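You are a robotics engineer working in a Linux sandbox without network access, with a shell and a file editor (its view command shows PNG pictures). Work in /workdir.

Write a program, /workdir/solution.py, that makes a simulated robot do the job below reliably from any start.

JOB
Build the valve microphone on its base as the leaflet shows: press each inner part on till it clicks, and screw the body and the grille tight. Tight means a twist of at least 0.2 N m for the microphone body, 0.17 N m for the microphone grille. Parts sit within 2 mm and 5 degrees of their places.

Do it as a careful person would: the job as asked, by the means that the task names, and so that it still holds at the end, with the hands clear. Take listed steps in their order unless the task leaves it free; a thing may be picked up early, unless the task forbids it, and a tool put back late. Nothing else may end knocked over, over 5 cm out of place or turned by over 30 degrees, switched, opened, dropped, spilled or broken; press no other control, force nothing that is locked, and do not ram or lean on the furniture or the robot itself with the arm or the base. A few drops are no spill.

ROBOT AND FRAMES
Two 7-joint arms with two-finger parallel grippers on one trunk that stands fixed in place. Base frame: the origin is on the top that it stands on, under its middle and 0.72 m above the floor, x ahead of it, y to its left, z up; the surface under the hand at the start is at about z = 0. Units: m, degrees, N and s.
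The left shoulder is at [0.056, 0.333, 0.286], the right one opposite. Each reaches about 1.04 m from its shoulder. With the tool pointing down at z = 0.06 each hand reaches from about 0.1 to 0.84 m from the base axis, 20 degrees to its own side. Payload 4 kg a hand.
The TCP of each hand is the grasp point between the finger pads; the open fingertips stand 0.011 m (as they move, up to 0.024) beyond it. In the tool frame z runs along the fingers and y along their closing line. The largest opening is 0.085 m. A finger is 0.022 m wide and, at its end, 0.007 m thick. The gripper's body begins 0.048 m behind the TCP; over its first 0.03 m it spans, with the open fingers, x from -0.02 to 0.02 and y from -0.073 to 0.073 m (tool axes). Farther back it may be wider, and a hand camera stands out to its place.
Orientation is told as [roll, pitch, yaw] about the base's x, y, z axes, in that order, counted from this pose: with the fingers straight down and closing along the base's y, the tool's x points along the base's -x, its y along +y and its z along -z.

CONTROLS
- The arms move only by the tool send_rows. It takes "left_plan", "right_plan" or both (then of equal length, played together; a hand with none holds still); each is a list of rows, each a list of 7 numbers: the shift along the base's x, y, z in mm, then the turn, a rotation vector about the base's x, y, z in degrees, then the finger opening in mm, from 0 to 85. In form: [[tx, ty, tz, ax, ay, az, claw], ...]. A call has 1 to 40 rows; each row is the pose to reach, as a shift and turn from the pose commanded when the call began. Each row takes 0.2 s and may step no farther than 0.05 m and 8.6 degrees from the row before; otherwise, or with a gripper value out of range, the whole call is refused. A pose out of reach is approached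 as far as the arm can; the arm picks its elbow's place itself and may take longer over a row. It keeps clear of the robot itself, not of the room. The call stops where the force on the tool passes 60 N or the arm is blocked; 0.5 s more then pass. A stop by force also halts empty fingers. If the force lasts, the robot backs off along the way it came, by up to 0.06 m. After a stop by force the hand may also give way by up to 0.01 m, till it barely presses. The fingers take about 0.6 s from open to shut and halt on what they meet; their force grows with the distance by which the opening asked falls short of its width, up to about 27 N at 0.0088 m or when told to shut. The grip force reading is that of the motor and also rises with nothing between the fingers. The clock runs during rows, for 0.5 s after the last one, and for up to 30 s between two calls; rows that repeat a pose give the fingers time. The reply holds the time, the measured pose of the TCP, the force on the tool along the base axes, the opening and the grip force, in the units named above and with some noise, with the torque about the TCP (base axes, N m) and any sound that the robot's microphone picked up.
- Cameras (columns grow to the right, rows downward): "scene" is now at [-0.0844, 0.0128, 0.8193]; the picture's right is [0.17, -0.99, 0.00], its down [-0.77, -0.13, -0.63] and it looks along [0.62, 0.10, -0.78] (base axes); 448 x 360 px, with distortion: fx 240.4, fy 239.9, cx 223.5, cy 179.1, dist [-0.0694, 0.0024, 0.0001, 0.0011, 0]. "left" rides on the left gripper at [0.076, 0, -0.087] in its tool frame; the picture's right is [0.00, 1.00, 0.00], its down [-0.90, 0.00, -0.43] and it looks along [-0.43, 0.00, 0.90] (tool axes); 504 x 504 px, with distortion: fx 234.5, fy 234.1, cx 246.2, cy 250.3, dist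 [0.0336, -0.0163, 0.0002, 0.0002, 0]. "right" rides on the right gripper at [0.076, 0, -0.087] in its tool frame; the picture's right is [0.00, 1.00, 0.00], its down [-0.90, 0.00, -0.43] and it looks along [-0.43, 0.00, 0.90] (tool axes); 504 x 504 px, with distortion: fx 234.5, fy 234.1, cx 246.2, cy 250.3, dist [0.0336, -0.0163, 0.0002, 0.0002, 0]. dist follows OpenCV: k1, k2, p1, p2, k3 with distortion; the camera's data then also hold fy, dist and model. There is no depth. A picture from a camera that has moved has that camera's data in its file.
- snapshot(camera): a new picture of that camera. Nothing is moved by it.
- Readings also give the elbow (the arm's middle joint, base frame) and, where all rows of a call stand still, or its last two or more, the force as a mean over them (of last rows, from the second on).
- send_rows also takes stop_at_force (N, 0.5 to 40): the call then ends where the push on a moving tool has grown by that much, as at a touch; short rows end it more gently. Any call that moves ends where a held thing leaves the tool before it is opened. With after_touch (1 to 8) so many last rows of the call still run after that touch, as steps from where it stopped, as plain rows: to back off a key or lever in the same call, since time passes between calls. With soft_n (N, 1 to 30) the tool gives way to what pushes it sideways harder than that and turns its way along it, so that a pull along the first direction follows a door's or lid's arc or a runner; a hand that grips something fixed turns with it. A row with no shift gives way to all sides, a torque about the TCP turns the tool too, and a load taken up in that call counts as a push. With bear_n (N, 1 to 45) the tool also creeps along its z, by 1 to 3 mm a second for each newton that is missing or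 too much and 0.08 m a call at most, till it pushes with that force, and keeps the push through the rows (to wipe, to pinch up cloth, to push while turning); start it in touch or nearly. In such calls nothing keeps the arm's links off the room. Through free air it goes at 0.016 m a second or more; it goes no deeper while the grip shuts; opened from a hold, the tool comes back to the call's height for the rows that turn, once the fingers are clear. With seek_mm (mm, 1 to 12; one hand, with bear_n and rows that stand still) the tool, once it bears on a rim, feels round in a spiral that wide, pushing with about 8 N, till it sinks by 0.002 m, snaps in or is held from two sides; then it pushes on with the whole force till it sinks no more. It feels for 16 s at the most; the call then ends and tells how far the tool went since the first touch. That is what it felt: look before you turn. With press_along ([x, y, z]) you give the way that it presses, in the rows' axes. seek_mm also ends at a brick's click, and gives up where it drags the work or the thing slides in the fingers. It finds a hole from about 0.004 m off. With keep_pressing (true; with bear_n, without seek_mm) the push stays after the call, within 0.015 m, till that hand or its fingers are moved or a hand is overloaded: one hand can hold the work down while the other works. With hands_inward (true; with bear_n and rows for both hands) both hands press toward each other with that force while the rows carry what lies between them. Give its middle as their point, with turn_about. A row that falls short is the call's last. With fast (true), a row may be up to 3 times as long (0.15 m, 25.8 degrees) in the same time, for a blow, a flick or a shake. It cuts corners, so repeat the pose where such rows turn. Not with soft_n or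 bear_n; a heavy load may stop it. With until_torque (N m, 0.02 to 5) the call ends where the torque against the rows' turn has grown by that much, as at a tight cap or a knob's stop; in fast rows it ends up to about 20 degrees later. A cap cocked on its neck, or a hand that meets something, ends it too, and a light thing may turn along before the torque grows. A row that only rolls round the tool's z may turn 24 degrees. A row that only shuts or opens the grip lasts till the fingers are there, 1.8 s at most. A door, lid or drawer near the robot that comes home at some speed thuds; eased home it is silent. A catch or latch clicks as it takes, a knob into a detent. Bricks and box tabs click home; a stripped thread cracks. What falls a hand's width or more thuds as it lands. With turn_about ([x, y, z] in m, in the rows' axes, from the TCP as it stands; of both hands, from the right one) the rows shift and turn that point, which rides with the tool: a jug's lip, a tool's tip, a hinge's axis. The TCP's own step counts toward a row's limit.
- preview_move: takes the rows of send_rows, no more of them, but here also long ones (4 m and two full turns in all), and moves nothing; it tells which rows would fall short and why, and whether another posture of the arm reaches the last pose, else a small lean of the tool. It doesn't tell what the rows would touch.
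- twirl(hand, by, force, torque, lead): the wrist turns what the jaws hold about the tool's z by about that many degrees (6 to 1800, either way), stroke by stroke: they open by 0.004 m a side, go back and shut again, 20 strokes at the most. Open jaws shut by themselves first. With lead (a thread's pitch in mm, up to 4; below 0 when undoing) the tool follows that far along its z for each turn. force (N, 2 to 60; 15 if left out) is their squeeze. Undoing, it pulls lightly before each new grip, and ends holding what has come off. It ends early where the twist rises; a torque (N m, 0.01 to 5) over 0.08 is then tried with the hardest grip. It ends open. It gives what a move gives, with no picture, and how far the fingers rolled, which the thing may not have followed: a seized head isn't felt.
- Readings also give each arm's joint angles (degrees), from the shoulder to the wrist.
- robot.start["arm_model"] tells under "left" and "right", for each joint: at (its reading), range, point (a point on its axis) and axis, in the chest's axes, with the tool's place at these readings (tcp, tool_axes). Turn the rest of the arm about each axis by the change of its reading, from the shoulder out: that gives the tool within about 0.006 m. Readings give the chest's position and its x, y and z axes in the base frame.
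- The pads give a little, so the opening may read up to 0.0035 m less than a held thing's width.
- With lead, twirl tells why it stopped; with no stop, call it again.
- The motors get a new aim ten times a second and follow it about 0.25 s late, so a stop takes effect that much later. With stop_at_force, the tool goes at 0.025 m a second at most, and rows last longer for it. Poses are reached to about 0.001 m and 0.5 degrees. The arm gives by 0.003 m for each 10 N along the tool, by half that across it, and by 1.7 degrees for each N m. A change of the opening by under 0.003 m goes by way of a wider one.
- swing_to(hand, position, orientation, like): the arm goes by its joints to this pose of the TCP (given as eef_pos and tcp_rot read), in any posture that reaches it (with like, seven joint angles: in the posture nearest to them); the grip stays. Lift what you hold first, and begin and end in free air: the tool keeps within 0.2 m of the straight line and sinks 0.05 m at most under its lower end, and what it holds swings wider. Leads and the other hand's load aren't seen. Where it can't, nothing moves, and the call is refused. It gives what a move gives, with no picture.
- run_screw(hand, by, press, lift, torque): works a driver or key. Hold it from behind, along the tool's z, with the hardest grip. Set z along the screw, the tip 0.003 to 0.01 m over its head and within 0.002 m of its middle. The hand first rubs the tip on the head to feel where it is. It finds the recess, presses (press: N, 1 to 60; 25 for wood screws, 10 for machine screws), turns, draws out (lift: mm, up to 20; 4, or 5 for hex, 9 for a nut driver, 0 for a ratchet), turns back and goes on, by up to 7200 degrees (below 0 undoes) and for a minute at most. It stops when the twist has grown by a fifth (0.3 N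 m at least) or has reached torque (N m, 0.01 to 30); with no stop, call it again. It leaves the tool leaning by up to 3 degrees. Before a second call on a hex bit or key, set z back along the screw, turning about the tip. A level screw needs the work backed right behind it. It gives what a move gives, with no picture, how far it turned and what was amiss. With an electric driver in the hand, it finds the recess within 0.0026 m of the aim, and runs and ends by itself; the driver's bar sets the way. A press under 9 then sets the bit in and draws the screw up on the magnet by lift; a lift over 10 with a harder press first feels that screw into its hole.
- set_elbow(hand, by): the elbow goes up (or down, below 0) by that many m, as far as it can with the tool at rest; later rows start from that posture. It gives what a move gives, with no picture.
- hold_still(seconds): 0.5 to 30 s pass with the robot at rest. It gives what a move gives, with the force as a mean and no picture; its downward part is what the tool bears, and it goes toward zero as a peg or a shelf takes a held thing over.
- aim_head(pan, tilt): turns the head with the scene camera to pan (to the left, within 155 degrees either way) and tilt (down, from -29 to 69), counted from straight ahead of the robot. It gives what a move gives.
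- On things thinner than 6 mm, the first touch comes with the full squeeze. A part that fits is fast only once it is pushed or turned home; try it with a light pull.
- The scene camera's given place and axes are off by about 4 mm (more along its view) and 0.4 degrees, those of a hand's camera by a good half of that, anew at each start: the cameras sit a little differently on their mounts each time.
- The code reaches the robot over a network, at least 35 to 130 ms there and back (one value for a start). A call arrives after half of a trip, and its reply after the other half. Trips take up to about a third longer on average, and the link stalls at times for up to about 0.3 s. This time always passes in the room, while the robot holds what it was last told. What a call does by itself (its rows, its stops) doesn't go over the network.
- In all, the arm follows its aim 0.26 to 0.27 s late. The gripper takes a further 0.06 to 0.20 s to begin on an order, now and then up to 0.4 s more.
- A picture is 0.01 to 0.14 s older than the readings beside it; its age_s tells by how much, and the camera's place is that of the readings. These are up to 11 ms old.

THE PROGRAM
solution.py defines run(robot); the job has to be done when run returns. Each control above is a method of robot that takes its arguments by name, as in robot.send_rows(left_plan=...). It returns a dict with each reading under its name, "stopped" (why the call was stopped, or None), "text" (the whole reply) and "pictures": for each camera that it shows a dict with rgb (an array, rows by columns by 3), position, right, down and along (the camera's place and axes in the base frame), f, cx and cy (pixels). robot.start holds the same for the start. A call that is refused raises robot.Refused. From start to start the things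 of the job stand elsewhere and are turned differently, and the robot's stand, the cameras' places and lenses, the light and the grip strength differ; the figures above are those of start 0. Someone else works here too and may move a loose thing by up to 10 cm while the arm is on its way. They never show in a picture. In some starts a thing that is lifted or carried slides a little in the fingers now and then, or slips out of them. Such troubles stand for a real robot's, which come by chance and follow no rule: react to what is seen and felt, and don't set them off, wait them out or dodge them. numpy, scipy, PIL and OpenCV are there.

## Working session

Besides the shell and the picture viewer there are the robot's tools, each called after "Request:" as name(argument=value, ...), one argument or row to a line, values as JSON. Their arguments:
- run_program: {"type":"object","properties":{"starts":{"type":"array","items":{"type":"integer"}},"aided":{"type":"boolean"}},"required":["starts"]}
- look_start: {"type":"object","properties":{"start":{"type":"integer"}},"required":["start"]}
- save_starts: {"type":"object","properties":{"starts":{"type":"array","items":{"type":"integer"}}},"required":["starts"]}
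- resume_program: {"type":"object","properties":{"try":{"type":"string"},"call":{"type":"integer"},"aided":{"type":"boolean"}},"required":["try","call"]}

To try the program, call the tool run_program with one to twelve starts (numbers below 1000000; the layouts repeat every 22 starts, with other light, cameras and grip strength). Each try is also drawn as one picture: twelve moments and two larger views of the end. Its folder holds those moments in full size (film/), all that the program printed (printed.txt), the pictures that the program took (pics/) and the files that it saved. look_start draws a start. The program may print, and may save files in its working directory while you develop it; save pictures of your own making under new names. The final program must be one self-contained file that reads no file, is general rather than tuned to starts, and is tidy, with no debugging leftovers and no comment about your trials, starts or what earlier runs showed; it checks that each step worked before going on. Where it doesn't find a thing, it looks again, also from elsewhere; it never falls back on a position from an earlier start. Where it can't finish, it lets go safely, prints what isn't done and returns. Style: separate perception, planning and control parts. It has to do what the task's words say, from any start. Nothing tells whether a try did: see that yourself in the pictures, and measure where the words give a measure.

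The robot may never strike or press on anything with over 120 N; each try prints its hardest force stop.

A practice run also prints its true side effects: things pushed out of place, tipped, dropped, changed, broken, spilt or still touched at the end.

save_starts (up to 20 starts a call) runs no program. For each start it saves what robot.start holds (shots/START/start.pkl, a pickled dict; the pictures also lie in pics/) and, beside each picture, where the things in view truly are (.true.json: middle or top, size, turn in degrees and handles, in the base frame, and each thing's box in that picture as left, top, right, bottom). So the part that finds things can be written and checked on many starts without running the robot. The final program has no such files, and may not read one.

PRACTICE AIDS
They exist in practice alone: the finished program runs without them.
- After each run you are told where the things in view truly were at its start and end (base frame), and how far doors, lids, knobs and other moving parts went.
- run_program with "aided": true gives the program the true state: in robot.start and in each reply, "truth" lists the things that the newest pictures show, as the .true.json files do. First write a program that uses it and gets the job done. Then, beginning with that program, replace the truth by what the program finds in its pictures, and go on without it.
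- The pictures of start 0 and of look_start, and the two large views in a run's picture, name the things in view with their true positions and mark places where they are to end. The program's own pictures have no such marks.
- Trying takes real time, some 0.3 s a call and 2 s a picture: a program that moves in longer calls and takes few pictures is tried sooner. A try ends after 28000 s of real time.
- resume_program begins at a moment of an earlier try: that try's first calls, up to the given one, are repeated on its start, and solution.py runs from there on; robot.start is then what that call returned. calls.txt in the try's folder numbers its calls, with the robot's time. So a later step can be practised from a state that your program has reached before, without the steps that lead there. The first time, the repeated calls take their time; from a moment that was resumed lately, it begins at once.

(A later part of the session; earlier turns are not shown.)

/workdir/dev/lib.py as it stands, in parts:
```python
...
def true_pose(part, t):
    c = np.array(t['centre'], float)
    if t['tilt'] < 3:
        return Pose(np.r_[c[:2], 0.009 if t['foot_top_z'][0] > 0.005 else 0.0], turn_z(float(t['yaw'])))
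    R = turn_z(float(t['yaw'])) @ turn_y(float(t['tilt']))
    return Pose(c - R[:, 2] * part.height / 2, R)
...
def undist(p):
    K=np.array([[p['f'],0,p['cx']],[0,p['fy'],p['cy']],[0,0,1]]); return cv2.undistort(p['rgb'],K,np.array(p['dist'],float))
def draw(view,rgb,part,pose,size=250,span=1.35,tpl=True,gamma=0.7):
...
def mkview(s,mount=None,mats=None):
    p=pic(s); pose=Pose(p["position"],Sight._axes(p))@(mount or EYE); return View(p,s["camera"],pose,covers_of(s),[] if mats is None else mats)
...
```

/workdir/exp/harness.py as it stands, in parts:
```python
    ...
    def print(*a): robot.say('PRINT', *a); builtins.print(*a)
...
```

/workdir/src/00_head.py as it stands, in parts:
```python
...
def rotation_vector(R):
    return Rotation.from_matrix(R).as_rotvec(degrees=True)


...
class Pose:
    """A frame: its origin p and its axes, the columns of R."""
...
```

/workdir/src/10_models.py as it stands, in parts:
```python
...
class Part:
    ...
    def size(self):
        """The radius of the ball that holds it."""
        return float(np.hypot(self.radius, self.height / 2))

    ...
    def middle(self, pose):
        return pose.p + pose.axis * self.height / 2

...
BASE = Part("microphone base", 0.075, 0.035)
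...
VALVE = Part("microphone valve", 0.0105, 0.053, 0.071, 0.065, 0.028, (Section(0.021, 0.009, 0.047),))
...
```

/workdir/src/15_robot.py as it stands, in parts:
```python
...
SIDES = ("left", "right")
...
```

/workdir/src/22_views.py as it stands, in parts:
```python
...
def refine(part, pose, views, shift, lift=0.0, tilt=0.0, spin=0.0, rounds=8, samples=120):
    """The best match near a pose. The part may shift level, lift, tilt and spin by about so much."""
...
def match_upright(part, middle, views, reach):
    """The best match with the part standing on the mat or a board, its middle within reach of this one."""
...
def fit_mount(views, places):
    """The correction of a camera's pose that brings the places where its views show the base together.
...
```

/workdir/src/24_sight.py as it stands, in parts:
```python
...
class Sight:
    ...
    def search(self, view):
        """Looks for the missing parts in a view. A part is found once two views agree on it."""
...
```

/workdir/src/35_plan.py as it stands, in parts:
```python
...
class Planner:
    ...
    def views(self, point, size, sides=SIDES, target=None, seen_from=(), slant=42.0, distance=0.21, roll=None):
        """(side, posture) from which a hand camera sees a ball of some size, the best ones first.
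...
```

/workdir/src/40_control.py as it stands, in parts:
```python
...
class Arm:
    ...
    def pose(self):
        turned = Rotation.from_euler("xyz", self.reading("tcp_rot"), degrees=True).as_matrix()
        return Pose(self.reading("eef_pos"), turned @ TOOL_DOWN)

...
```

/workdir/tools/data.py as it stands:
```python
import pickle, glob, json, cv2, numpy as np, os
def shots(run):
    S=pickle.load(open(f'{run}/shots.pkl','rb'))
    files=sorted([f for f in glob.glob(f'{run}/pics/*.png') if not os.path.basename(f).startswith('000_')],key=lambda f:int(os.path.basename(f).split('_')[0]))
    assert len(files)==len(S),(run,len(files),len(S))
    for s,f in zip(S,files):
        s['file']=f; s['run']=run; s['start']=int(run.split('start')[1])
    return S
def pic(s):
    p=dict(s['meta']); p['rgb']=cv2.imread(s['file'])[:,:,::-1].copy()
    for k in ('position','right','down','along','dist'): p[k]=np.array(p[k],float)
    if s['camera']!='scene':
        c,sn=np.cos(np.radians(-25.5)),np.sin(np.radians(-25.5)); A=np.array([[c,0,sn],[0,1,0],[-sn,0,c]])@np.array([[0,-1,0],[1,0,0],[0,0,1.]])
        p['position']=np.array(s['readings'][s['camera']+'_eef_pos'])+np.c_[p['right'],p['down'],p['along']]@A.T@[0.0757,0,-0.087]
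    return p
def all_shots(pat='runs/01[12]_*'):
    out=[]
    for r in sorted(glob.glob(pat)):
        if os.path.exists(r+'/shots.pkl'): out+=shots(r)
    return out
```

Request:
run_program(
  starts=[95,97,100,103,105,106,107,108,109,110,111,114],
  aided=true,
)

```text
start 95: the program ran to its end; ended at 984 s after 362 calls; force stops 0; side effects: none; picture: runs/017_start95/film.png
truly, at the start (base frame, m): microphone base middle [0.164, -0.138, 0.018], turned -88.0 degrees; output transformer middle [0.189, 0.021, 0.017], turned 146.0 degrees; round circuit board middle [0.329, 0.265, 0.01], turned 169.0 degrees; microphone valve middle [0.166, 0.283, 0.027], turned -19.0 degrees; valve damper middle [0.115, 0.059, 0.008], turned 46.0 degrees; microphone body middle [0.384, -0.434, 0.026], turned 90.0 degrees; capsule mount middle [0.291, -0.315, 0.011], turned 54.0 degrees; microphone capsule middle [0.192, -0.322, 0.024], turned 148.0 degrees; microphone grille middle [0.305, -0.062, 0.037], turned 143.0 degrees; microphone leaflet middle [0.504, -0.035, 0.133], turned -103.0 degrees; microphone shell board middle [0.22, -0.43, 0.01], turned -90.0 degrees; microphone insides board middle [0.22, 0.19, 0.009], turned -90.0 degrees
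truly, at the end (base frame, m): microphone base middle [0.164, -0.139, 0.018], turned -88.0 degrees; microphone body middle [0.164, -0.139, 0.082], turned -111.0 degrees; microphone grille middle [0.164, -0.139, 0.166], turned 101.0 degrees
The microphone is built.

start 97: the program ran to its end; ended at 139 s after 39 calls; force stops 0; side effects: none; picture: runs/017_start97/film.png
truly, at the start (base frame, m): microphone base middle [0.605, 0.202, 0.018], turned -176.0 degrees; output transformer middle [0.657, 0.06, 0.017], turned -62.0 degrees; round circuit board middle [0.728, 0.342, 0.01], turned -112.0 degrees; microphone valve middle [0.724, 0.089, 0.01], turned -92.0 degrees; valve damper middle [0.825, 0.275, 0.008], turned 179.0 degrees; microphone body middle [0.438, 0.114, 0.057], turned -156.0 degrees; capsule mount middle [0.365, 0.034, 0.011], turned -77.0 degrees; microphone capsule middle [0.525, 0.094, 0.024], turned -149.0 degrees; microphone grille middle [0.482, 0.012, 0.037], turned -66.0 degrees; microphone leaflet middle [0.564, -0.17, 0.133], turned -172.0 degrees; microphone shell board middle [0.254, 0.208, 0.01], turned 167.0 degrees
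truly, at the end (base frame, m): microphone base middle [0.605, 0.202, 0.018], turned -176.0 degrees; output transformer middle [0.657, 0.06, 0.017], turned -62.0 degrees; round circuit board middle [0.728, 0.342, 0.01], turned -112.0 degrees; microphone valve middle [0.724, 0.089, 0.01], turned -92.0 degrees; valve damper middle [0.825, 0.275, 0.008], turned 179.0 degrees; microphone body middle [0.438, 0.114, 0.057], turned -156.0 degrees; capsule mount middle [0.365, 0.034, 0.011], turned -77.0 degrees; microphone capsule middle [0.525, 0.094, 0.024], turned -149.0 degrees; microphone grille middle [0.482, 0.012, 0.037], turned -66.0 degrees
Giving up: the left camera could not be calibrated on the base.
Not mounted: output transformer, round circuit board, microphone valve, valve damper, microphone body, capsule mount, microphone capsule, microphone grille.

start 100: the program ran to its end; ended at 923 s after 353 calls; force stops 0; side effects: none; picture: runs/017_start100/film.png
truly, at the start (base frame, m): microphone base middle [0.286, -0.023, 0.018], turned 71.0 degrees; output transformer middle [0.064, 0.213, 0.017], turned 163.0 degrees; round circuit board middle [0.203, 0.389, 0.01], turned 19.0 degrees; microphone valve middle [0.356, 0.218, 0.027], turned -34.0 degrees; valve damper middle [0.089, 0.128, 0.008], turned -169.0 degrees; microphone body middle [0.264, -0.172, 0.057], turned -14.0 degrees; capsule mount middle [0.238, -0.263, 0.02], turned -100.0 degrees; microphone capsule middle [0.062, -0.167, 0.024], turned -27.0 degrees; microphone grille middle [0.371, -0.283, 0.037], turned 31.0 degrees; microphone leaflet middle [0.514, 0.084, 0.133], turned -89.0 degrees; microphone shell board middle [0.22, -0.33, 0.01], turned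 -90.0 degrees; microphone insides board middle [0.227, 0.297, 0.009], turned -87.0 degrees
truly, at the end (base frame, m): microphone base middle [0.286, -0.023, 0.018], turned 71.0 degrees; microphone body middle [0.286, -0.023, 0.082], turned 51.0 degrees; microphone grille middle [0.286, -0.023, 0.166], turned 22.0 degrees
The microphone is built.

start 103: the program ran to its end; ended at 1041 s after 383 calls; force stops 0; side effects: none; picture: runs/017_start103/film.png
truly, at the start (base frame, m): microphone base middle [0.087, -0.186, 0.018], turned 98.0 degrees; output transformer middle [0.224, 0.222, 0.017], turned -21.0 degrees; round circuit board middle [0.211, 0.097, 0.019], turned -91.0 degrees; microphone valve middle [0.149, -0.021, 0.027], turned 80.0 degrees; valve damper middle [0.334, 0.185, 0.008], turned 68.0 degrees; microphone body middle [0.26, -0.417, 0.057], turned 34.0 degrees; microphone capsule middle [0.248, -0.325, 0.024], turned -143.0 degrees; microphone grille middle [0.361, -0.218, 0.037], turned 67.0 degrees; microphone leaflet middle [0.545, -0.222, 0.133], turned -80.0 degrees; microphone shell board middle [0.157, -0.583, 0.01], turned -82.0 degrees; microphone insides board middle [0.22, 0.09, 0.009], turned -90.0 degrees
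truly, at the end (base frame, m): microphone base middle [0.088, -0.186, 0.018], turned 98.0 degrees; microphone body middle [0.088, -0.186, 0.082], turned 112.0 degrees; microphone grille middle [0.088, -0.186, 0.166], turned 132.0 degrees; microphone shell board middle [0.157, -0.583, 0.01], turned -82.0 degrees
The microphone is built.

start 105: the program ran to its end; ended at 1027 s after 392 calls; force stops 0; side effects: none; picture: runs/017_start105/film.png
truly, at the start (base frame, m): microphone base middle [0.589, 0.246, 0.018], turned 10.0 degrees; output transformer middle [0.916, 0.182, 0.026], turned -14.0 degrees; round circuit board middle [0.483, -0.007, 0.01], turned -108.0 degrees; microphone valve middle [0.74, 0.29, 0.027], turned 41.0 degrees; valve damper middle [0.824, 0.257, 0.008], turned 168.0 degrees; microphone body middle [0.218, -0.036, 0.026], turned -175.0 degrees; capsule mount middle [0.145, 0.221, 0.017], turned 128.0 degrees; microphone capsule middle [0.324, 0.052, 0.024], turned -115.0 degrees; microphone grille middle [0.411, 0.092, 0.037], turned -28.0 degrees; microphone leaflet middle [0.508, -0.181, 0.133], turned -170.0 degrees; microphone shell board middle [0.21, 0.129, 0.01], turned -180.0 degrees
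truly, at the end (base frame, m): microphone base middle [0.589, 0.246, 0.018], turned 10.0 degrees; microphone body middle [0.589, 0.246, 0.082], turned -50.0 degrees; microphone grille middle [0.589, 0.246, 0.166], turned -9.0 degrees
Trying again: the output transformer slipped out of the fingers.
The microphone is built.

start 106: the simulator could not run this start; take another

start 107: the program ran to its end; ended at 930 s after 394 calls; force stops 0; side effects: none; picture: runs/017_start107/film.png
truly, at the start (base frame, m): microphone base middle [0.523, 0.129, 0.018], turned -178.0 degrees; output transformer middle [0.505, -0.137, 0.017], turned -79.0 degrees; round circuit board middle [0.359, -0.126, 0.019], turned 79.0 degrees; microphone valve middle [0.351, -0.045, 0.027], turned -144.0 degrees; valve damper middle [0.273, -0.228, 0.014], turned 96.0 degrees; microphone body middle [0.887, 0.238, 0.057], turned 81.0 degrees; capsule mount middle [0.734, 0.432, 0.017], turned -4.0 degrees; microphone capsule middle [0.597, 0.396, 0.024], turned -101.0 degrees; microphone grille middle [0.792, 0.098, 0.037], turned -12.0 degrees; microphone insides board middle [0.276, -0.12, 0.009], turned 45.0 degrees; microphone leaflet middle [0.246, 0.227, 0.133], turned 36.0 degrees
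truly, at the end (base frame, m): microphone base middle [0.523, 0.129, 0.018], turned -178.0 degrees; microphone body middle [0.523, 0.129, 0.082], turned 41.0 degrees; microphone grille middle [0.523, 0.129, 0.166], turned -35.0 degrees
The microphone is built.

start 108: the program ran to its end; ended at 1007 s after 405 calls; force stops 0; side effects: none; picture: runs/017_start108/film.png
truly, at the start (base frame, m): microphone base middle [0.468, 0.063, 0.018], turned 25.0 degrees; output transformer middle [0.642, 0.124, 0.02], turned -13.0 degrees; round circuit board middle [0.891, 0.027, 0.01], turned 51.0 degrees; microphone valve middle [0.57, 0.257, 0.027], turned 21.0 degrees; valve damper middle [0.731, 0.06, 0.017], turned 146.0 degrees; microphone body middle [0.239, 0.305, 0.026], turned 159.0 degrees; capsule mount middle [0.238, 0.089, 0.011], turned -139.0 degrees; microphone capsule middle [0.312, 0.067, 0.024], turned 20.0 degrees; microphone grille middle [0.172, 0.011, 0.037], turned -72.0 degrees; microphone leaflet middle [0.495, -0.173, 0.133], turned 177.0 degrees; microphone insides board middle [0.74, 0.13, 0.009], turned 180.0 degrees
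truly, at the end (base frame, m): microphone base middle [0.468, 0.063, 0.018], turned 25.0 degrees; microphone body middle [0.468, 0.063, 0.082], turned 101.0 degrees; microphone grille middle [0.468, 0.063, 0.166], turned -50.0 degrees
Trying again: the output transformer slipped out of the fingers.
The microphone is built.

start 109: the program ran to its end; ended at 815 s after 322 calls; force stops 0; side effects: none; picture: runs/017_start109/film.png
truly, at the start (base frame, m): microphone base middle [0.491, -0.086, 0.018], turned -93.0 degrees; output transformer middle [0.324, -0.328, 0.017], turned -101.0 degrees; round circuit board middle [0.559, -0.305, 0.01], turned 141.0 degrees; microphone valve middle [0.529, -0.449, 0.027], turned -30.0 degrees; valve damper middle [0.351, -0.234, 0.008], turned 77.0 degrees; microphone body middle [0.402, 0.042, 0.057], turned 169.0 degrees; capsule mount middle [0.496, 0.117, 0.016], turned 60.0 degrees; microphone capsule middle [0.543, 0.051, 0.024], turned -133.0 degrees; microphone grille middle [0.375, 0.267, 0.046], turned 59.0 degrees; microphone leaflet middle [0.184, -0.047, 0.133], turned 87.0 degrees; microphone shell board middle [0.423, 0.203, 0.01], turned 74.0 degrees; microphone insides board middle [0.432, -0.443, 0.009], turned 91.0 degrees
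truly, at the end (base frame, m): microphone base middle [0.491, -0.086, 0.018], turned -93.0 degrees; microphone body middle [0.491, -0.086, 0.082], turned 144.0 degrees; microphone grille middle [0.491, -0.086, 0.166], turned 33.0 degrees
The microphone is built.

start 110: the program ran to its end; ended at 1446 s after 556 calls; force stops 0; side effects: none; picture: runs/017_start110/film.png
truly, at the start (base frame, m): microphone base middle [0.583, 0.27, 0.018], turned -2.0 degrees; output transformer middle [0.83, 0.319, 0.017], turned -167.0 degrees; round circuit board middle [0.77, 0.173, 0.01], turned 152.0 degrees; valve damper middle [0.595, 0.018, 0.008], turned 131.0 degrees; microphone body middle [0.399, 0.327, 0.057], turned -36.0 degrees; capsule mount middle [0.338, 0.236, 0.011], turned 136.0 degrees; microphone capsule middle [0.341, 0.127, 0.033], turned 45.0 degrees; microphone grille middle [0.367, 0.053, 0.046], turned -142.0 degrees; microphone shell board middle [0.342, 0.122, 0.01], turned -176.0 degrees
truly, at the end (base frame, m): microphone base middle [0.583, 0.27, 0.018], turned -2.0 degrees; microphone body middle [0.583, 0.27, 0.082], turned -35.0 degrees; microphone grille middle [0.583, 0.27, 0.166], turned -93.0 degrees
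Trying again: the microphone valve could not be taken from above.
The microphone is built.

start 111: the program ran to its end; ended at 928 s after 364 calls; force stops 0; side effects: none; picture: runs/017_start111/film.png
truly, at the start (base frame, m): microphone base middle [0.489, 0.2, 0.018], turned 112.0 degrees; output transformer middle [0.667, 0.132, 0.017], turned -173.0 degrees; round circuit board middle [0.748, 0.176, 0.019], turned -156.0 degrees; microphone valve middle [0.799, 0.278, 0.027], turned 128.0 degrees; valve damper middle [0.944, 0.135, 0.008], turned -37.0 degrees; microphone body middle [0.394, 0.049, 0.057], turned -35.0 degrees; capsule mount middle [0.264, 0.019, 0.011], turned -77.0 degrees; microphone capsule middle [0.31, 0.19, 0.024], turned -113.0 degrees; microphone grille middle [0.201, 0.281, 0.037], turned 111.0 degrees; microphone leaflet middle [0.609, -0.194, 0.133], turned 179.0 degrees; microphone shell board middle [0.219, 0.126, 0.01], turned 180.0 degrees
truly, at the end (base frame, m): microphone base middle [0.489, 0.2, 0.018], turned 111.0 degrees; microphone body middle [0.489, 0.2, 0.082], turned -1.0 degrees; microphone grille middle [0.489, 0.2, 0.166], turned 116.0 degrees
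The microphone is built.

start 114: the program ran to its end; ended at 975 s after 391 calls; force stops 0; side effects: none; picture: runs/017_start114/film.png
truly, at the start (base frame, m): microphone base middle [0.509, -0.021, 0.018], turned 67.0 degrees; output transformer middle [0.276, -0.249, 0.02], turned -29.0 degrees; round circuit board middle [0.12, -0.141, 0.014], turned 47.0 degrees; microphone valve middle [0.331, -0.225, 0.027], turned -24.0 degrees; valve damper middle [0.402, 0.086, 0.008], turned -63.0 degrees; microphone body middle [0.684, 0.264, 0.066], turned -41.0 degrees; capsule mount middle [0.699, 0.182, 0.02], turned -58.0 degrees; microphone capsule middle [0.461, 0.201, 0.024], turned -28.0 degrees; microphone grille middle [0.538, 0.165, 0.037], turned 148.0 degrees; microphone leaflet middle [0.224, 0.207, 0.133], turned 44.0 degrees; microphone shell board middle [0.692, 0.263, 0.01], turned 27.0 degrees; microphone insides board middle [0.239, -0.15, 0.009], turned 44.0 degrees
truly, at the end (base frame, m): microphone base middle [0.509, -0.021, 0.018], turned 67.0 degrees; microphone body middle [0.509, -0.021, 0.082], turned -94.0 degrees; microphone grille middle [0.509, -0.021, 0.166], turned 122.0 degrees
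Trying again: the microphone body slipped out of the fingers.
solution.py:1689: UserWarning: Gimbal lock detected. Setting third angle to zero since it is not possible to uniquely determine all angles.
  arm.travel(path)
The microphone is built.
```

```bash
cd /workdir && cat > tools/events.py <<'EOF'
import sys,re,glob,numpy as np
for run in sorted(sum((glob.glob(a) for a in sys.argv[1:]),[])):
    try: L=open(run+'/log.txt').read().split('\n')
    except OSError: continue
    print('=====',run); n=''; part=''; tops=[]; worst=0
    for l in L:
        m=re.match(r'(\d+) ',l)
        if m:
            n=m[1]
            if re.search(r'seek_mm|slid|left the|gone|blocked|out of reach|thud|crack|overload',l): print(' ',n,part,re.sub(r' p=.* o=',' o=',l)[:260])
            continue
        if '======' in l: part=l.split('{')[0].split()[-1]; continue
        e=re.search(r'err=(\[.*?\]) tilt (\d+)/(\d+)',l); err=np.array(eval(e[1])) if e else None
        if l.startswith('# TOP'): tops.append(l.split()[-1])
        elif l.startswith('# held'):
            if np.abs(err).max()>1.7 or abs(int(e[2])-int(e[3]))>1: print(' ',n,l)
        elif l.startswith('# settle'):
            if 'False' in l or err is not None and (np.abs(err).max()>1.8 or abs(int(e[2])-int(e[3]))>4): print(' ',n,l)
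        elif 'hint' in l[:10]:
            if 'refuted' in l or np.abs(err).max()>4: print(' ',n,l)
        elif re.match('# (PRINT|LOSE|REFUSED|Trace|cpu)',l) or 'calibrated' in l and 'False' in l: print(' ',n,re.sub(r"'name': '[a-z ]*', |'size.*?\], |'foot.*",'',l)[:200])
    print('  tops',' '.join(tops))
EOF
python3 tools/events.py 'runs/017_*' | cut -c1-250
```

```text
===== runs/017_start100
  108 # settle board True [0.94] err=[-2.2, -1.2, 0.0] tilt 0/3
  200 # held damper err=[-0.0, 0.0, -1.3] tilt 0/3
  277 mount 277 t=693.1  l 6x[0.0,0.0,0.0,0.0,0.0,0.0,9.0] {'bear_n': 18,'seek_mm': 4} o=0.0187 q=[56,24,-2,104,1,51,2] ['the left tool went since the first touch: [0.0,0.0002,-0.0063]','heard: snap','stopped in row 6 (left hand): it sank and bears a
  353 # PRINT The microphone is built.
  353 # cpu 101.9
  tops 0.1 0.5 -0.4 -0.2 0.2 0.2 -0.4 -0.3
===== runs/017_start103
  1  1 t=1.6  l 4x[0.0,0.0,113.2,0.0,0.0,0.0,85.0]  o=0.0851 q=[38,52,0,10,0,117,142] ['left hand out of reach,approached as far as the arm can: row 3 (row 3: joint 6 at its end (1 is at the shoulder); short by 0.02 m and 0.0 degrees)']
  26 #   hint grille 0.53 refuted err=[-317.9, 55.5, 9.0] tilt 0/0
  28 #   hint board 0.58 refuted err=[35.9, -491.1, 2.2] tilt 18/0
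  174 # held damper err=[-0.7, 0.1, -2.1] tilt 0/2
  307 mount 307 t=762.0  l 6x[0.0,0.0,0.0,0.0,0.0,0.0,9.0] {'bear_n': 18,'seek_mm': 4} o=0.019 q=[86,35,-1,84,1,61,-42] ['the left tool went since the first touch: [0.0003,0.0002,-0.001]','heard: snap','stopped in row 6 (left hand): it sank and bears
  383 # PRINT The microphone is built.
  383 # cpu 131.2
  tops 0.2 0.6 -0.3 0.1 0.2 0.2 -0.5 -0.3
===== runs/017_start105
  49 transformer 49 t=178.0 swing_to l   o=0.0204 q=[6,58,-1,34,-26,74,86] ['heard: thud','stopped (left hand): the held thing left the tool']
  49 # PRINT Trying again: the output transformer slipped out of the fingers.
  49 # LOSE transformer {'centre': [0.916, 0.182, 0.026], 'yaw': -14.0, 'tilt': 0, 
  71 # held transformer err=[0.2, 0.4, 0.7] tilt 0/2
  242 # held body err=[1.2, -0.4, 3.3] tilt 0/1
  392 # PRINT The microphone is built.
  392 # cpu 120.3
  tops 0.0 0.4 0.0 0.2 0.2 0.3 -0.5 -0.0
===== runs/017_start106
  tops 
===== runs/017_start107
  22 #   hint grille 0.54 refuted err=[-316.4, 43.8, 9.0] tilt 0/0
  394 # PRINT The microphone is built.
  394 # cpu 124.1
  tops 0.1 0.4 -0.4 0.1 0.2 0.1 -0.5 -0.3
===== runs/017_start108
  14 #   hint transformer 0.99 FOUND err=[-4.3, -0.7, 5.5] tilt 0/20
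  59 transformer 59 t=195.3 swing_to l   o=0.0208 q=[15,42,0,72,0,36,-8] ['stopped (left hand): the held thing left the tool']
  59 # PRINT Trying again: the output transformer slipped out of the fingers.
  59 # LOSE transformer {'centre': [0.642, 0.124, 0.02], 'yaw': -13.0, 'tilt': 20, 
  163 # settle valve True [0.67] err=[-1.6, 1.9, -0.5] tilt 0/0
  249 # settle body True [1.0] err=[-0.8, -1.9, 0.1] tilt 90/90
  353 # held capsule err=[-1.6, 0.4, 4.0] tilt 0/1
  405 # PRINT The microphone is built.
  405 # cpu 125.0
  tops 0.2 0.4 -0.2 0.1 0.2 0.2 -0.7 -0.2
===== runs/017_start109
  173 # held body err=[1.2, 0.1, 11.0] tilt 0/1
  269 # held capsule err=[1.0, -1.2, 4.2] tilt 0/0
  322 # PRINT The microphone is built.
  322 # cpu 110.9
  tops 0.2 0.4 -0.3 0.0 0.2 0.2 -0.6 -0.2
===== runs/017_start110
  31 #   hint capsule 0.62 refuted err=[-8.2, -0.6, -9.0] tilt 0/0
  55 # settle transformer True [1.05] err=[-1.9, -0.2, -0.5] tilt 0/0
  138 # LOSE board {'centre': [0.614, 0.143, 0.01], 'yaw': 166.0, 'tilt': 0, 
  216 # settle valve True [0.84] err=[3.9, -1.5, -0.5] tilt 0/0
  227 # settle valve True [0.87] err=[4.1, -1.8, -0.5] tilt 0/0
  238 # settle valve True [0.85] err=[3.6, -1.2, -0.5] tilt 0/0
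  249 # settle valve True [0.83] err=[4.3, -1.8, -0.5] tilt 0/0
  260 # settle valve True [0.86] err=[3.9, -1.1, -0.5] tilt 0/0
  271 # settle valve True [0.85] err=[4.0, -1.8, -0.5] tilt 0/0
  282 # settle valve True [0.85] err=[4.4, -1.8, -0.5] tilt 0/0
  282 # PRINT Trying again: the microphone valve could not be taken from above.
  293 # settle valve True [0.87] err=[3.5, -1.3, -0.5] tilt 0/0
  304 # settle valve True [0.81] err=[3.7, -1.9, -0.5] tilt 0/0
  315 # settle valve True [0.83] err=[3.6, -1.4, -0.5] tilt 0/0
  326 # settle valve True [0.85] err=[3.8, -1.2, -0.5] tilt 0/0
  337 # settle valve True [0.84] err=[4.2, -1.7, -0.5] tilt 0/0
  348 # settle valve True [0.86] err=[3.6, -1.0, -0.5] tilt 0/0
  359 # settle valve True [0.84] err=[4.3, -1.8, -0.5] tilt 0/0
  370 # settle valve True [0.85] err=[2.9, -1.2, -0.5] tilt 0/0
  372 # settle valve True [0.75] err=[4.3, -1.2, -0.5] tilt 0/0
  379 # held valve err=[3.1, 0.0, 0.1] tilt 0/1
  385 valve 385 t=976.3  l 6x[0.0,0.0,0.0,0.0,0.0,0.0,11.0] {'bear_n': 18,'seek_mm': 4} o=0.0209 q=[6,40,0,85,0,54,-6] ['the left tool went since the first touch: [0.0031,0.0,-0.0063]','heard: snap','stopped in row 6 (left hand): it sank and bears ag
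  411 # held damper err=[0.2, 0.5, -0.2] tilt 0/2
  506 # held capsule err=[0.6, 0.1, 2.9] tilt 0/0
  556 # PRINT The microphone is built.
  556 # cpu 268.2
  tops 0.1 0.5 -0.3 0.1 0.2 0.2 -0.6 -0.4
===== runs/017_start111
  84 # held board err=[-0.1, 0.3, 3.4] tilt 0/1
  364 # PRINT The microphone is built.
  364 # cpu 93.1
  tops 0.2 0.4 -0.4 -0.1 0.3 0.2 -0.7 -0.0
===== runs/017_start114
  164 # held valve err=[0.5, -0.7, 2.2] tilt 0/1
  220 body 220 t=484.4 swing_to l   o=0.0424 q=[37,39,-2,64,1,75,7] ['stopped (left hand): the held thing left the tool']
  220 # PRINT Trying again: the microphone body slipped out of the fingers.
  220 # LOSE body {'centre': [0.684, 0.264, 0.066], 'yaw': -41.0, 'tilt': 0, 
  271 # held body err=[0.8, -0.8, 4.2] tilt 0/2
  391 # PRINT The microphone is built.
  391 # cpu 134.7
  tops 0.0 0.3 -0.1 0.0 0.1 0.2 -0.6 -0.2
===== runs/017_start95
  26 #   hint valve 0.55 refuted err=[-31.1, -364.6, -16.5] tilt 90/0
  29 #   hint valve 0.72 refuted err=[242.2, -700.2, -18.0] tilt 90/0
  362 # PRINT The microphone is built.
  362 # cpu 138.4
  tops 0.1 0.3 -0.3 0.1 0.2 0.2 -0.7 -0.4
===== runs/017_start97
  24 # calibrated left False [0.0, 0.0, 0.0] [0.0, 0.0, 0.0] err=[-1.7, 3.1, -0.5] tilt 0/0
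  30 # calibrated left False [0.0, 0.0, 0.0] [0.0, 0.0, 0.0] err=[-1.5, 3.4, -0.5] tilt 0/0
  36 # calibrated left False [0.0, 0.0, 0.0] [0.0, 0.0, 0.0] err=[-1.5, 3.4, -0.5] tilt 0/0
  36 # PRINT Giving up: the left camera could not be calibrated on the base.
  39 # PRINT Not mounted: output transformer, round circuit board, microphone valve, valve damper, microphone body, capsule mount, microphone capsule, microphone grille.
  39 # cpu 31.2
  tops 
```

```bash
cd /workdir && cat > tools/lg.sh <<'EOF'
#!/bin/bash
# lg.sh run from to
awk -v a=$2 -v b=$3 '{ if ($1 ~ /^[0-9]+$/) n=$1; if (n>=a && n<=b) print }' runs/$1/log.txt | sed -E 's/ M=\[[^]]*\]//; s/.name.: .[a-z ]*., //; s/.size.: \[[^]]*\], //' | cut -c1-${4:-220}
EOF
chmod +x tools/lg.sh; tools/lg.sh 017_start97 14 30; tools/lg.sh 017_start110 205 230; tools/lg.sh 017_start110 360 388; ls -la runs/017_start106; tail -3 runs/017_start106/log.txt
```

```text
14 snapshot right look microphone base
# searched 7.1s missing ['transformer', 'board', 'valve', 'damper', 'body', 'mount', 'capsule', 'grille'] hints [('body', 0.66), ('grille', 0.83), ('damper', 0.97), ('transformer', 1.06), ('board', 0.95), ('capsule', 1.0
# searched 3.1s missing ['transformer', 'board', 'valve', 'damper', 'body', 'mount', 'capsule', 'grille'] hints [('body', 0.66), ('grille', 0.83), ('damper', 0.97), ('transformer', 1.06), ('board', 0.95), ('capsule', 1.0
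# searched 3.6s missing ['transformer', 'board', 'valve', 'damper', 'body', 'mount', 'capsule', 'grille'] hints [('body', 0.66), ('grille', 0.83), ('damper', 0.97), ('transformer', 1.06), ('board', 0.95), ('capsule', 1.0
# calibrated right True [1.4, -0.0, 0.1] [0.0, 0.06, 0.11] err=[-0.3, 0.2, -0.5] tilt 0/0
15 t=64.7 swing_to r   p=[0.7357,-0.385,0.4462] r=[-33.4,25.6,117.9] F=[-0.5,0.0,0.3] o=0.0854 q=[-4,22,1,67,0,50,-50] 
16 t=67.8 swing_to r   p=[0.3856,-0.8177,0.6677] r=[-20.6,60.0,100.2] F=[-0.9,-0.3,-0.2] o=0.0854 q=[-49,2,8,68,-1,48,-11] 
17 t=70.5 swing_to r   p=[0.1635,-0.7163,0.3936] r=[0.0,5.0,104.9] F=[0.1,-0.7,0.2] o=0.0854 q=[-74,8,2,82,0,85,0] 
18 t=73.5 swing_to l   p=[0.4752,0.5912,0.313] r=[1.5,1.8,-106.4] F=[0.3,-0.1,0.1] o=0.085 q=[-32,23,1,76,0,79,-41] 
19 t=76.3 swing_to l   p=[0.6131,0.2262,0.2072] r=[0.0,0.0,-108.2] F=[0.2,-0.2,-0.8] o=0.085 q=[11,39,0,69,0,72,-82] 
20 snapshot left look microphone base
21 t=82.0 swing_to l   p=[0.6306,0.1928,0.2073] r=[-0.1,0.0,166.4] F=[0.2,-0.3,0.1] o=0.085 q=[13,42,-2,63,1,75,-1] 
22 snapshot left look microphone base
23 t=87.8 swing_to l   p=[0.5983,0.1754,0.207] r=[-0.2,-0.1,82.0] F=[0.5,0.3,0.3] o=0.085 q=[16,38,-1,70,1,71,82] 
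24 snapshot left look microphone base
# calibrated left False [0.0, 0.0, 0.0] [0.0, 0.0, 0.0] err=[-1.7, 3.1, -0.5] tilt 0/0
25 t=98.2 swing_to l   p=[0.6112,0.2293,0.2075] r=[0.1,0.1,-107.9] F=[0.8,-0.8,0.2] o=0.085 q=[11,38,2,70,-1,72,-81] 
26 snapshot left look microphone base
27 t=103.9 swing_to l   p=[0.6309,0.1931,0.2075] r=[0.1,0.0,166.4] F=[-1.1,0.5,0.0] o=0.085 q=[13,42,-1,62,1,75,0] 
28 snapshot left look microphone base
29 t=109.8 swing_to l   p=[0.5981,0.176,0.2074] r=[-0.1,0.0,81.7] F=[-1.0,0.1,0.3] o=0.085 q=[16,38,0,70,0,72,82] 
30 snapshot left look microphone base
# calibrated left False [0.0, 0.0, 0.0] [0.0, 0.0, 0.0] err=[-1.5, 3.4, -0.5] tilt 0/0
205 t=530.9  l 6x[-67.0,17.6,40.0,0.0,0.0,0.0,45.0]  p=[0.5803,0.1414,0.0774] r=[0.1,60.1,165.4] F=[1.3,0.8,0.6] o=0.0449 q=[24,52,-1,136,-9,-68,-1] 
206 t=538.2 swing_to l   p=[0.5926,0.1354,0.2114] r=[53.0,-33.6,-86.5] F=[0.0,0.5,-0.2] o=0.0449 q=[19,27,-2,133,-3,-40,-127] 
207 t=539.3 swing_to l   p=[0.6338,0.121,0.1858] r=[53.0,-33.6,-86.6] F=[-0.4,-0.8,-0.7] o=0.0449 q=[21,34,0,126,-2,-40,-129] 
208 t=541.2  l 3x[0.0,0.0,0.0,0.0,0.0,0.0,85.0]  p=[0.6336,0.1211,0.1858] r=[53.0,-33.6,-86.6] F=[-0.3,-0.6,-0.8] o=0.0845 q=[21,34,0,126,-2,-40,-129] 
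209 snapshot left look microphone valve
210 t=547.2 swing_to l   p=[0.6837,-0.0303,0.29] r=[28.4,10.0,-137.4] F=[-0.4,-0.1,-0.3] o=0.0845 q=[30,38,0,63,0,49,-70] 
211 t=551.0 swing_to l   p=[0.5815,0.0236,0.1581] r=[-0.1,-0.1,160.9] F=[-0.4,0.2,-0.4] o=0.0845 q=[30,47,0,62,0,71,-12] 
212 snapshot left look microphone valve
# settle valve True [1.15, 0.99] err=[-0.7, 0.1, -0.5] tilt 0/0
# grasp ('left', 0.1, 0.021, 0.045, 'slant 0', None) 0.1s
213 t=554.5 swing_to l   p=[0.6603,0.1205,0.172] r=[0.1,0.1,164.9] F=[-0.3,0.7,-0.3] o=0.0845 q=[19,51,0,51,0,78,-4] 
214 t=555.6 swing_to l   p=[0.6596,0.1203,0.1312] r=[0.0,0.1,164.9] F=[0.1,0.5,0.3] o=0.0845 q=[19,53,0,55,0,72,-4] 
215 t=557.2  l 3x[0.0,0.0,0.0,0.0,0.0,0.0,45.0]  p=[0.6606,0.12,0.1321] r=[0.0,0.2,164.9] F=[-0.6,-0.4,0.2] o=0.0448 q=[19,53,0,55,0,72,-4] 
216 snapshot left pre microphone valve
# settle valve True [0.84] err=[3.9, -1.5, -0.5] tilt 0/0
217 t=564.8 swing_to l   p=[0.6382,0.1196,0.3259] r=[52.9,-33.8,-86.5] F=[0.0,-0.1,-0.8] o=0.0448 q=[18,16,-3,116,-8,-12,-122] 
218 t=567.0 swing_to l   p=[0.6381,0.1193,0.1854] r=[52.8,-33.8,-86.5] F=[-0.2,0.6,-0.4] o=0.0448 q=[21,34,0,125,-1,-39,-130] 
219 t=568.6  l 3x[0.0,0.0,0.0,0.0,0.0,0.0,85.0]  p=[0.6382,0.1194,0.1864] r=[52.8,-33.8,-86.5] F=[-0.2,1.1,-0.3] o=0.0847 q=[21,34,0,125,-1,-39,-130] 
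220 snapshot left look microphone valve
221 t=574.6 swing_to l   p=[0.6832,-0.0304,0.2902] r=[28.5,9.6,-137.2] F=[0.0,0.0,0.3] o=0.0847 q=[30,38,0,63,0,49,-70] 
222 t=578.4 swing_to l   p=[0.587,0.022,0.1581] r=[0.1,0.0,160.9] F=[0.5,0.0,-0.2] o=0.0847 q=[30,48,-1,61,0,71,-11] 
223 snapshot left look microphone valve
# settle valve True [1.17, 0.96] err=[-0.7, 0.1, -0.5] tilt 0/0
# grasp ('left', 0.1, 0.021, 0.045, 'slant 0', None) 0.1s
224 t=581.7 swing_to l   p=[0.5872,0.022,0.1986] r=[0.1,0.1,161.0] F=[-0.8,-0.1,-0.4] o=0.0847 q=[30,46,-1,56,0,77,-11] 
225 t=583.0 swing_to l   p=[0.6608,0.1199,0.1314] r=[0.2,0.0,165.0] F=[0.7,0.0,0.3] o=0.0847 q=[19,53,0,55,0,72,-4] 
226 t=584.7  l 3x[0.0,0.0,0.0,0.0,0.0,0.0,45.0]  p=[0.6601,0.12,0.1317] r=[0.1,0.1,165.0] F=[-0.1,0.2,0.0] o=0.0445 q=[19,53,0,55,0,72,-4] 
227 snapshot left pre microphone valve
# settle valve True [0.87] err=[4.1, -1.8, -0.5] tilt 0/0
228 t=592.4 swing_to l   p=[0.6383,0.1191,0.3261] r=[53.0,-33.8,-86.4] F=[-0.9,-0.5,-0.2] o=0.0445 q=[18,16,-3,116,-8,-12,-122] 
229 t=594.6 swing_to l   p=[0.6379,0.1194,0.1855] r=[52.8,-33.7,-86.4] F=[0.5,-0.3,0.1] o=0.0445 q=[20,34,0,125,-2,-39,-129] 
230 t=596.2  l 3x[0.0,0.0,0.0,0.0,0.0,0.0,85.0]  p=[0.6384,0.1193,0.1863] r=[52.8,-33.7,-86.4] F=[0.1,-0.4,0.3] o=0.0846 q=[20,34,0,125,-2,-38,-129] 
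360 t=931.1 swing_to l   p=[0.6389,0.1189,0.3262] r=[53.0,-34.1,-86.5] F=[0.9,0.1,0.0] o=0.0451 q=[17,16,-4,116,-9,-12,-121] 
361 t=933.2 swing_to l   p=[0.6385,0.1193,0.1856] r=[52.8,-33.8,-86.5] F=[0.6,0.0,0.3] o=0.0451 q=[21,34,0,125,-1,-39,-130] 
362 t=934.9  l 3x[0.0,0.0,0.0,0.0,0.0,0.0,85.0]  p=[0.6385,0.1193,0.1855] r=[52.7,-33.8,-86.4] F=[-0.1,0.6,-0.7] o=0.0847 q=[21,34,0,125,-1,-39,-130] 
363 snapshot left look microphone valve
364 t=940.9 swing_to l   p=[0.6836,-0.0296,0.2896] r=[28.7,9.7,-137.3] F=[0.2,0.7,0.1] o=0.0847 q=[30,38,0,64,0,48,-70] 
365 t=944.7 swing_to l   p=[0.5873,0.022,0.1578] r=[-0.1,0.0,160.6] F=[0.0,-0.7,0.6] o=0.0847 q=[30,48,0,60,0,72,-11] 
366 snapshot left look microphone valve
# settle valve True [1.13, 0.94] err=[-0.6, 0.2, -0.5] tilt 0/0
# grasp ('left', 0.1, 0.021, 0.045, 'slant 0', None) 0.1s
367 t=948.3 swing_to l   p=[0.5876,0.0222,0.1982] r=[-0.1,0.1,160.7] F=[0.1,-0.7,-0.6] o=0.0847 q=[30,46,0,56,0,77,-11] 
368 t=950.4 swing_to l   p=[0.6598,0.1194,0.1326] r=[0.1,0.0,164.9] F=[0.3,0.3,0.5] o=0.0847 q=[19,53,0,55,0,72,-4] 
369 t=952.9  l 3x[0.0,0.0,0.0,0.0,0.0,0.0,45.0]  p=[0.66,0.1204,0.1321] r=[0.1,-0.1,164.9] F=[-0.8,0.1,-0.7] o=0.0447 q=[19,53,0,55,0,72,-4] 
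370 snapshot left pre microphone valve
# settle valve True [0.85] err=[2.9, -1.2, -0.5] tilt 0/0
371 t=954.7  l 3x[3.9,-1.6,-43.3,0.1,-0.1,0.1,45.0]  p=[0.6645,0.1191,0.0885] r=[0.1,-0.1,164.9] F=[0.2,0.4,0.7] o=0.0447 q=[19,56,0,56,0,68,-4] 
372 snapshot left pre microphone valve
# settle valve True [0.75] err=[4.3, -1.2, -0.5] tilt 0/0
373 t=957.4  l 7x[-0.6,-0.3,-22.2,0.0,0.0,0.0,45.0] {'stop_at_force': 3.0} p=[0.6636,0.1184,0.0659] r=[0.1,-0.1,164.9] F=[0.2,-0.1,0.0] o=0.0447 q=[19,58,0,58,0,65,-4] 
374 t=959.1  l 5x[0.3,0.4,-14.1,0.0,0.0,0.0,45.0] {'stop_at_force': 3.0} p=[0.6642,0.1185,0.0516] r=[0.1,-0.1,164.9] F=[-0.2,0.3,0.0] o=0.0447 q=[19,59,0,58,0,63,-4] 
375 t=960.7  l 3x[0.0,0.0,0.0,0.0,0.0,0.0,11.0]  p=[0.664,0.1183,0.0528] r=[0.1,0.0,164.9] F=[-0.2,0.0,1.3] o=0.0209 q=[19,59,0,58,0,63,-4] 
376 t=962.3  l 4x[0.0,0.0,30.0,0.0,0.0,0.0,11.0]  p=[0.664,0.1187,0.0827] r=[0.1,0.0,164.9] F=[-0.6,0.2,-0.8] o=0.0209 q=[19,57,0,57,0,67,-4] 
377 t=964.5 swing_to l   p=[0.5831,0.2702,0.2198] r=[-0.1,-0.1,-179.9] F=[0.1,0.2,-1.0] o=0.0209 q=[6,34,0,76,0,70,-6] 
378 t=966.0 swing_to l   p=[0.5834,0.27,0.1394] r=[-0.1,-0.2,-179.9] F=[-0.5,-1.0,-0.1] o=0.0209 q=[6,38,0,84,0,58,-6] 
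379 snapshot left base
# held valve err=[3.1, 0.0, 0.1] tilt 0/1
# settle base True [1.16] err=[0.1, 0.1, -0.5] tilt 0/0
380 t=967.5  l 2x[0.1,0.0,-4.6,0.0,0.0,0.0,11.0] {'stop_at_force': 3.0} p=[0.5832,0.2703,0.1353] r=[-0.1,-0.2,-179.9] F=[0.2,-0.8,-0.3] o=0.0209 q=[6,39,0,84,0,58,-6] 
381 t=969.0  l 4x[0.3,-0.3,-4.5,0.0,0.0,0.0,11.0] {'stop_at_force': 3.0} p=[0.5837,0.2698,0.1312] r=[-0.1,-0.2,-179.9] F=[0.1,0.0,-0.5] o=0.0209 q=[6,39,0,84,0,57,-6] 
382 t=970.4  l 4x[-0.2,0.2,-4.4,0.0,0.0,0.0,11.0] {'stop_at_force': 3.0} p=[0.5836,0.2698,0.1261] r=[-0.1,-0.2,-179.9] F=[0.0,0.2,-0.5] o=0.0209 q=[6,39,0,84,0,56,-6] 
383 t=971.8  l 9x[-0.1,0.2,-14.3,0.0,0.0,0.0,11.0] {'stop_at_force': 3.0} p=[0.5841,0.2701,0.1245] r=[-0.1,-0.2,-179.9] F=[-0.1,0.4,0.7] o=0.0209 q=[6,40,0,84,0,56,-6] ['stopped in row 4 (left hand): the force on the too
384 t=973.0  l 8x[-0.6,-0.1,-12.7,0.0,0.0,0.0,11.0] {'stop_at_force': 3.0} p=[0.5839,0.2701,0.1245] r=[-0.1,-0.2,-179.9] F=[-0.2,-0.2,2.4] o=0.0209 q=[6,40,0,84,0,56,-6] ['stopped in row 3 (left hand): the force on the t
385 t=976.3  l 6x[0.0,0.0,0.0,0.0,0.0,0.0,11.0] {'bear_n': 18,'seek_mm': 4} p=[0.5869,0.2697,0.1175] r=[0.1,0.4,-179.9] F=[0.6,-0.2,1.1] o=0.0209 q=[6,40,0,85,0,54,-6] ['the left tool went since the first touch: [0.0031,
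386 t=977.8  l 3x[0.0,0.0,0.0,0.0,0.0,0.0,37.0]  p=[0.587,0.2698,0.1175] r=[0.1,0.4,-179.9] F=[0.2,1.0,-0.6] o=0.0365 q=[6,40,0,85,0,54,-6] 
387 t=979.2  l 4x[0.0,0.0,45.5,0.0,0.0,0.0,37.0]  p=[0.588,0.2699,0.1632] r=[0.1,0.5,-179.9] F=[0.9,-0.4,-0.7] o=0.0365 q=[6,37,0,82,0,61,-6] 
388 t=980.9  l 3x[0.0,0.0,0.0,0.0,0.0,0.0,0.0]  p=[0.588,0.2698,0.1631] r=[0.1,0.4,-179.9] F=[0.8,0.4,0.1] o=0.0 q=[6,37,0,82,0,61,-6] 
total 124
drwxr-xr-x  4 agent agent   4096 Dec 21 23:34 .
drwxr-xr-x 68 agent agent   4096 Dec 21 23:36 ..
drwxr-xr-x  2 agent agent   4096 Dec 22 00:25 .link
-rw-r--r--  1 agent agent   5577 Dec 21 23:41 log.txt
drwxr-xr-x  2 agent agent   4096 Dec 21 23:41 pics
-rw-r--r--  1 agent agent      0 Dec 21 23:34 printed.txt
-rw-r--r--  1 agent agent 101821 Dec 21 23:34 solution.py
33 snapshot left search
#   hint body 1.16 FOUND err=[-0.4, -0.4, -0.5] tilt 0/0
# searched 0.2s missing ['board'] hints [] unsearched 256
```

```bash
cd /workdir && dmesg 2>/dev/null | tail -3; cat /sys/fs/cgroup/memory.events 2>/dev/null; cat >> dev/lib.py <<'EOF'
import re
def run_mounts(run):
    log=open(run+'/log.txt').read(); out={}
    for side in SIDES:
        m=re.search(r'calibrated %s True (\[.*?\]) (\[.*?\])'%side,log)
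        out[side]=Pose(np.array(eval(m[1]))/1000,Rotation.from_rotvec(eval(m[2]),degrees=True).as_matrix()) if m else EYE
    return out
def by_call(run): return {s['call']:s for s in shots(run)}
def sheet(ims,name,cols=4):
    ims=list(ims); ims+=[0*ims[0]]*(-len(ims)%cols); cv2.imwrite(name,np.vstack([np.hstack(ims[i:i+cols]) for i in range(0,len(ims),cols)]))
EOF
cat > dev/t19.py <<'EOF'
exec(open('/workdir/dev/lib.py').read())
run='runs/017_start110'; S=by_call(run); M=run_mounts(run); ims=[]
for k in (216,372):
    s=S[k]; v=mkview(s,M[s['camera']]); tp=true_pose(VALVE,s['all_truth'][VALVE.name]); rgb=undist(pic(s))
    a=refine(VALVE,tp,[v],0.0005); b=refine(VALVE,refine(VALVE,tp,[v],0.003).pose,[v],0.0008)
    print(a.score,(a.pose.p-tp.p)*1000,b.score,(b.pose.p-tp.p)*1000)
    ims+=[draw(v,rgb,VALVE,tp,tpl=False,size=300),draw(v,rgb,VALVE,tp,size=300),draw(v,rgb,VALVE,b.pose,size=300)]
run='runs/017_start97'; S=by_call(run); views=[]; ms=[]
for k in (20,22,24):
    s=S[k]; v=mkview(s); tp=true_pose(BASE,s['all_truth'][BASE.name]); m=match_upright(BASE,BASE.middle(tp),[v],0.015); m=refine(BASE,m.pose,[v],0.002,0.005,rounds=12)
    print(m.score,(m.pose.p-tp.p)*1000); views.append(v); ms.append(m); ims.append(draw(v,undist(pic(s)),BASE,m.pose,size=300,span=1.15))
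c,b,mis=fit_mount(views,[m.pose.p for m in ms]); print(c.p*1000,rotation_vector(c.R),(b-tp.p)*1000,mis*1000)
sheet(ims,'dev/x.png',3)
EOF
python3 dev/t19.py
```

```text
0.8145655665403584 [-0.94  0.56  0.  ] 0.8840788215477491 [ 3.9  -1.31  0.  ]
0.7533344981181702 [-0.76 -0.51  0.  ] 0.8802028265169772 [ 4.32 -1.22  0.  ]
1.1784442247861273 [ 0.56 -2.4   0.99]
1.1436066992190623 [-2.99 -0.4   0.85]
1.4507603367490254 [-1.96 -2.57  7.24]
[-0.84 -0.65  2.69] [ 0.2  -0.01 -0.03] [-0.8  -0.88  0.  ] 1.4096488578826498
```

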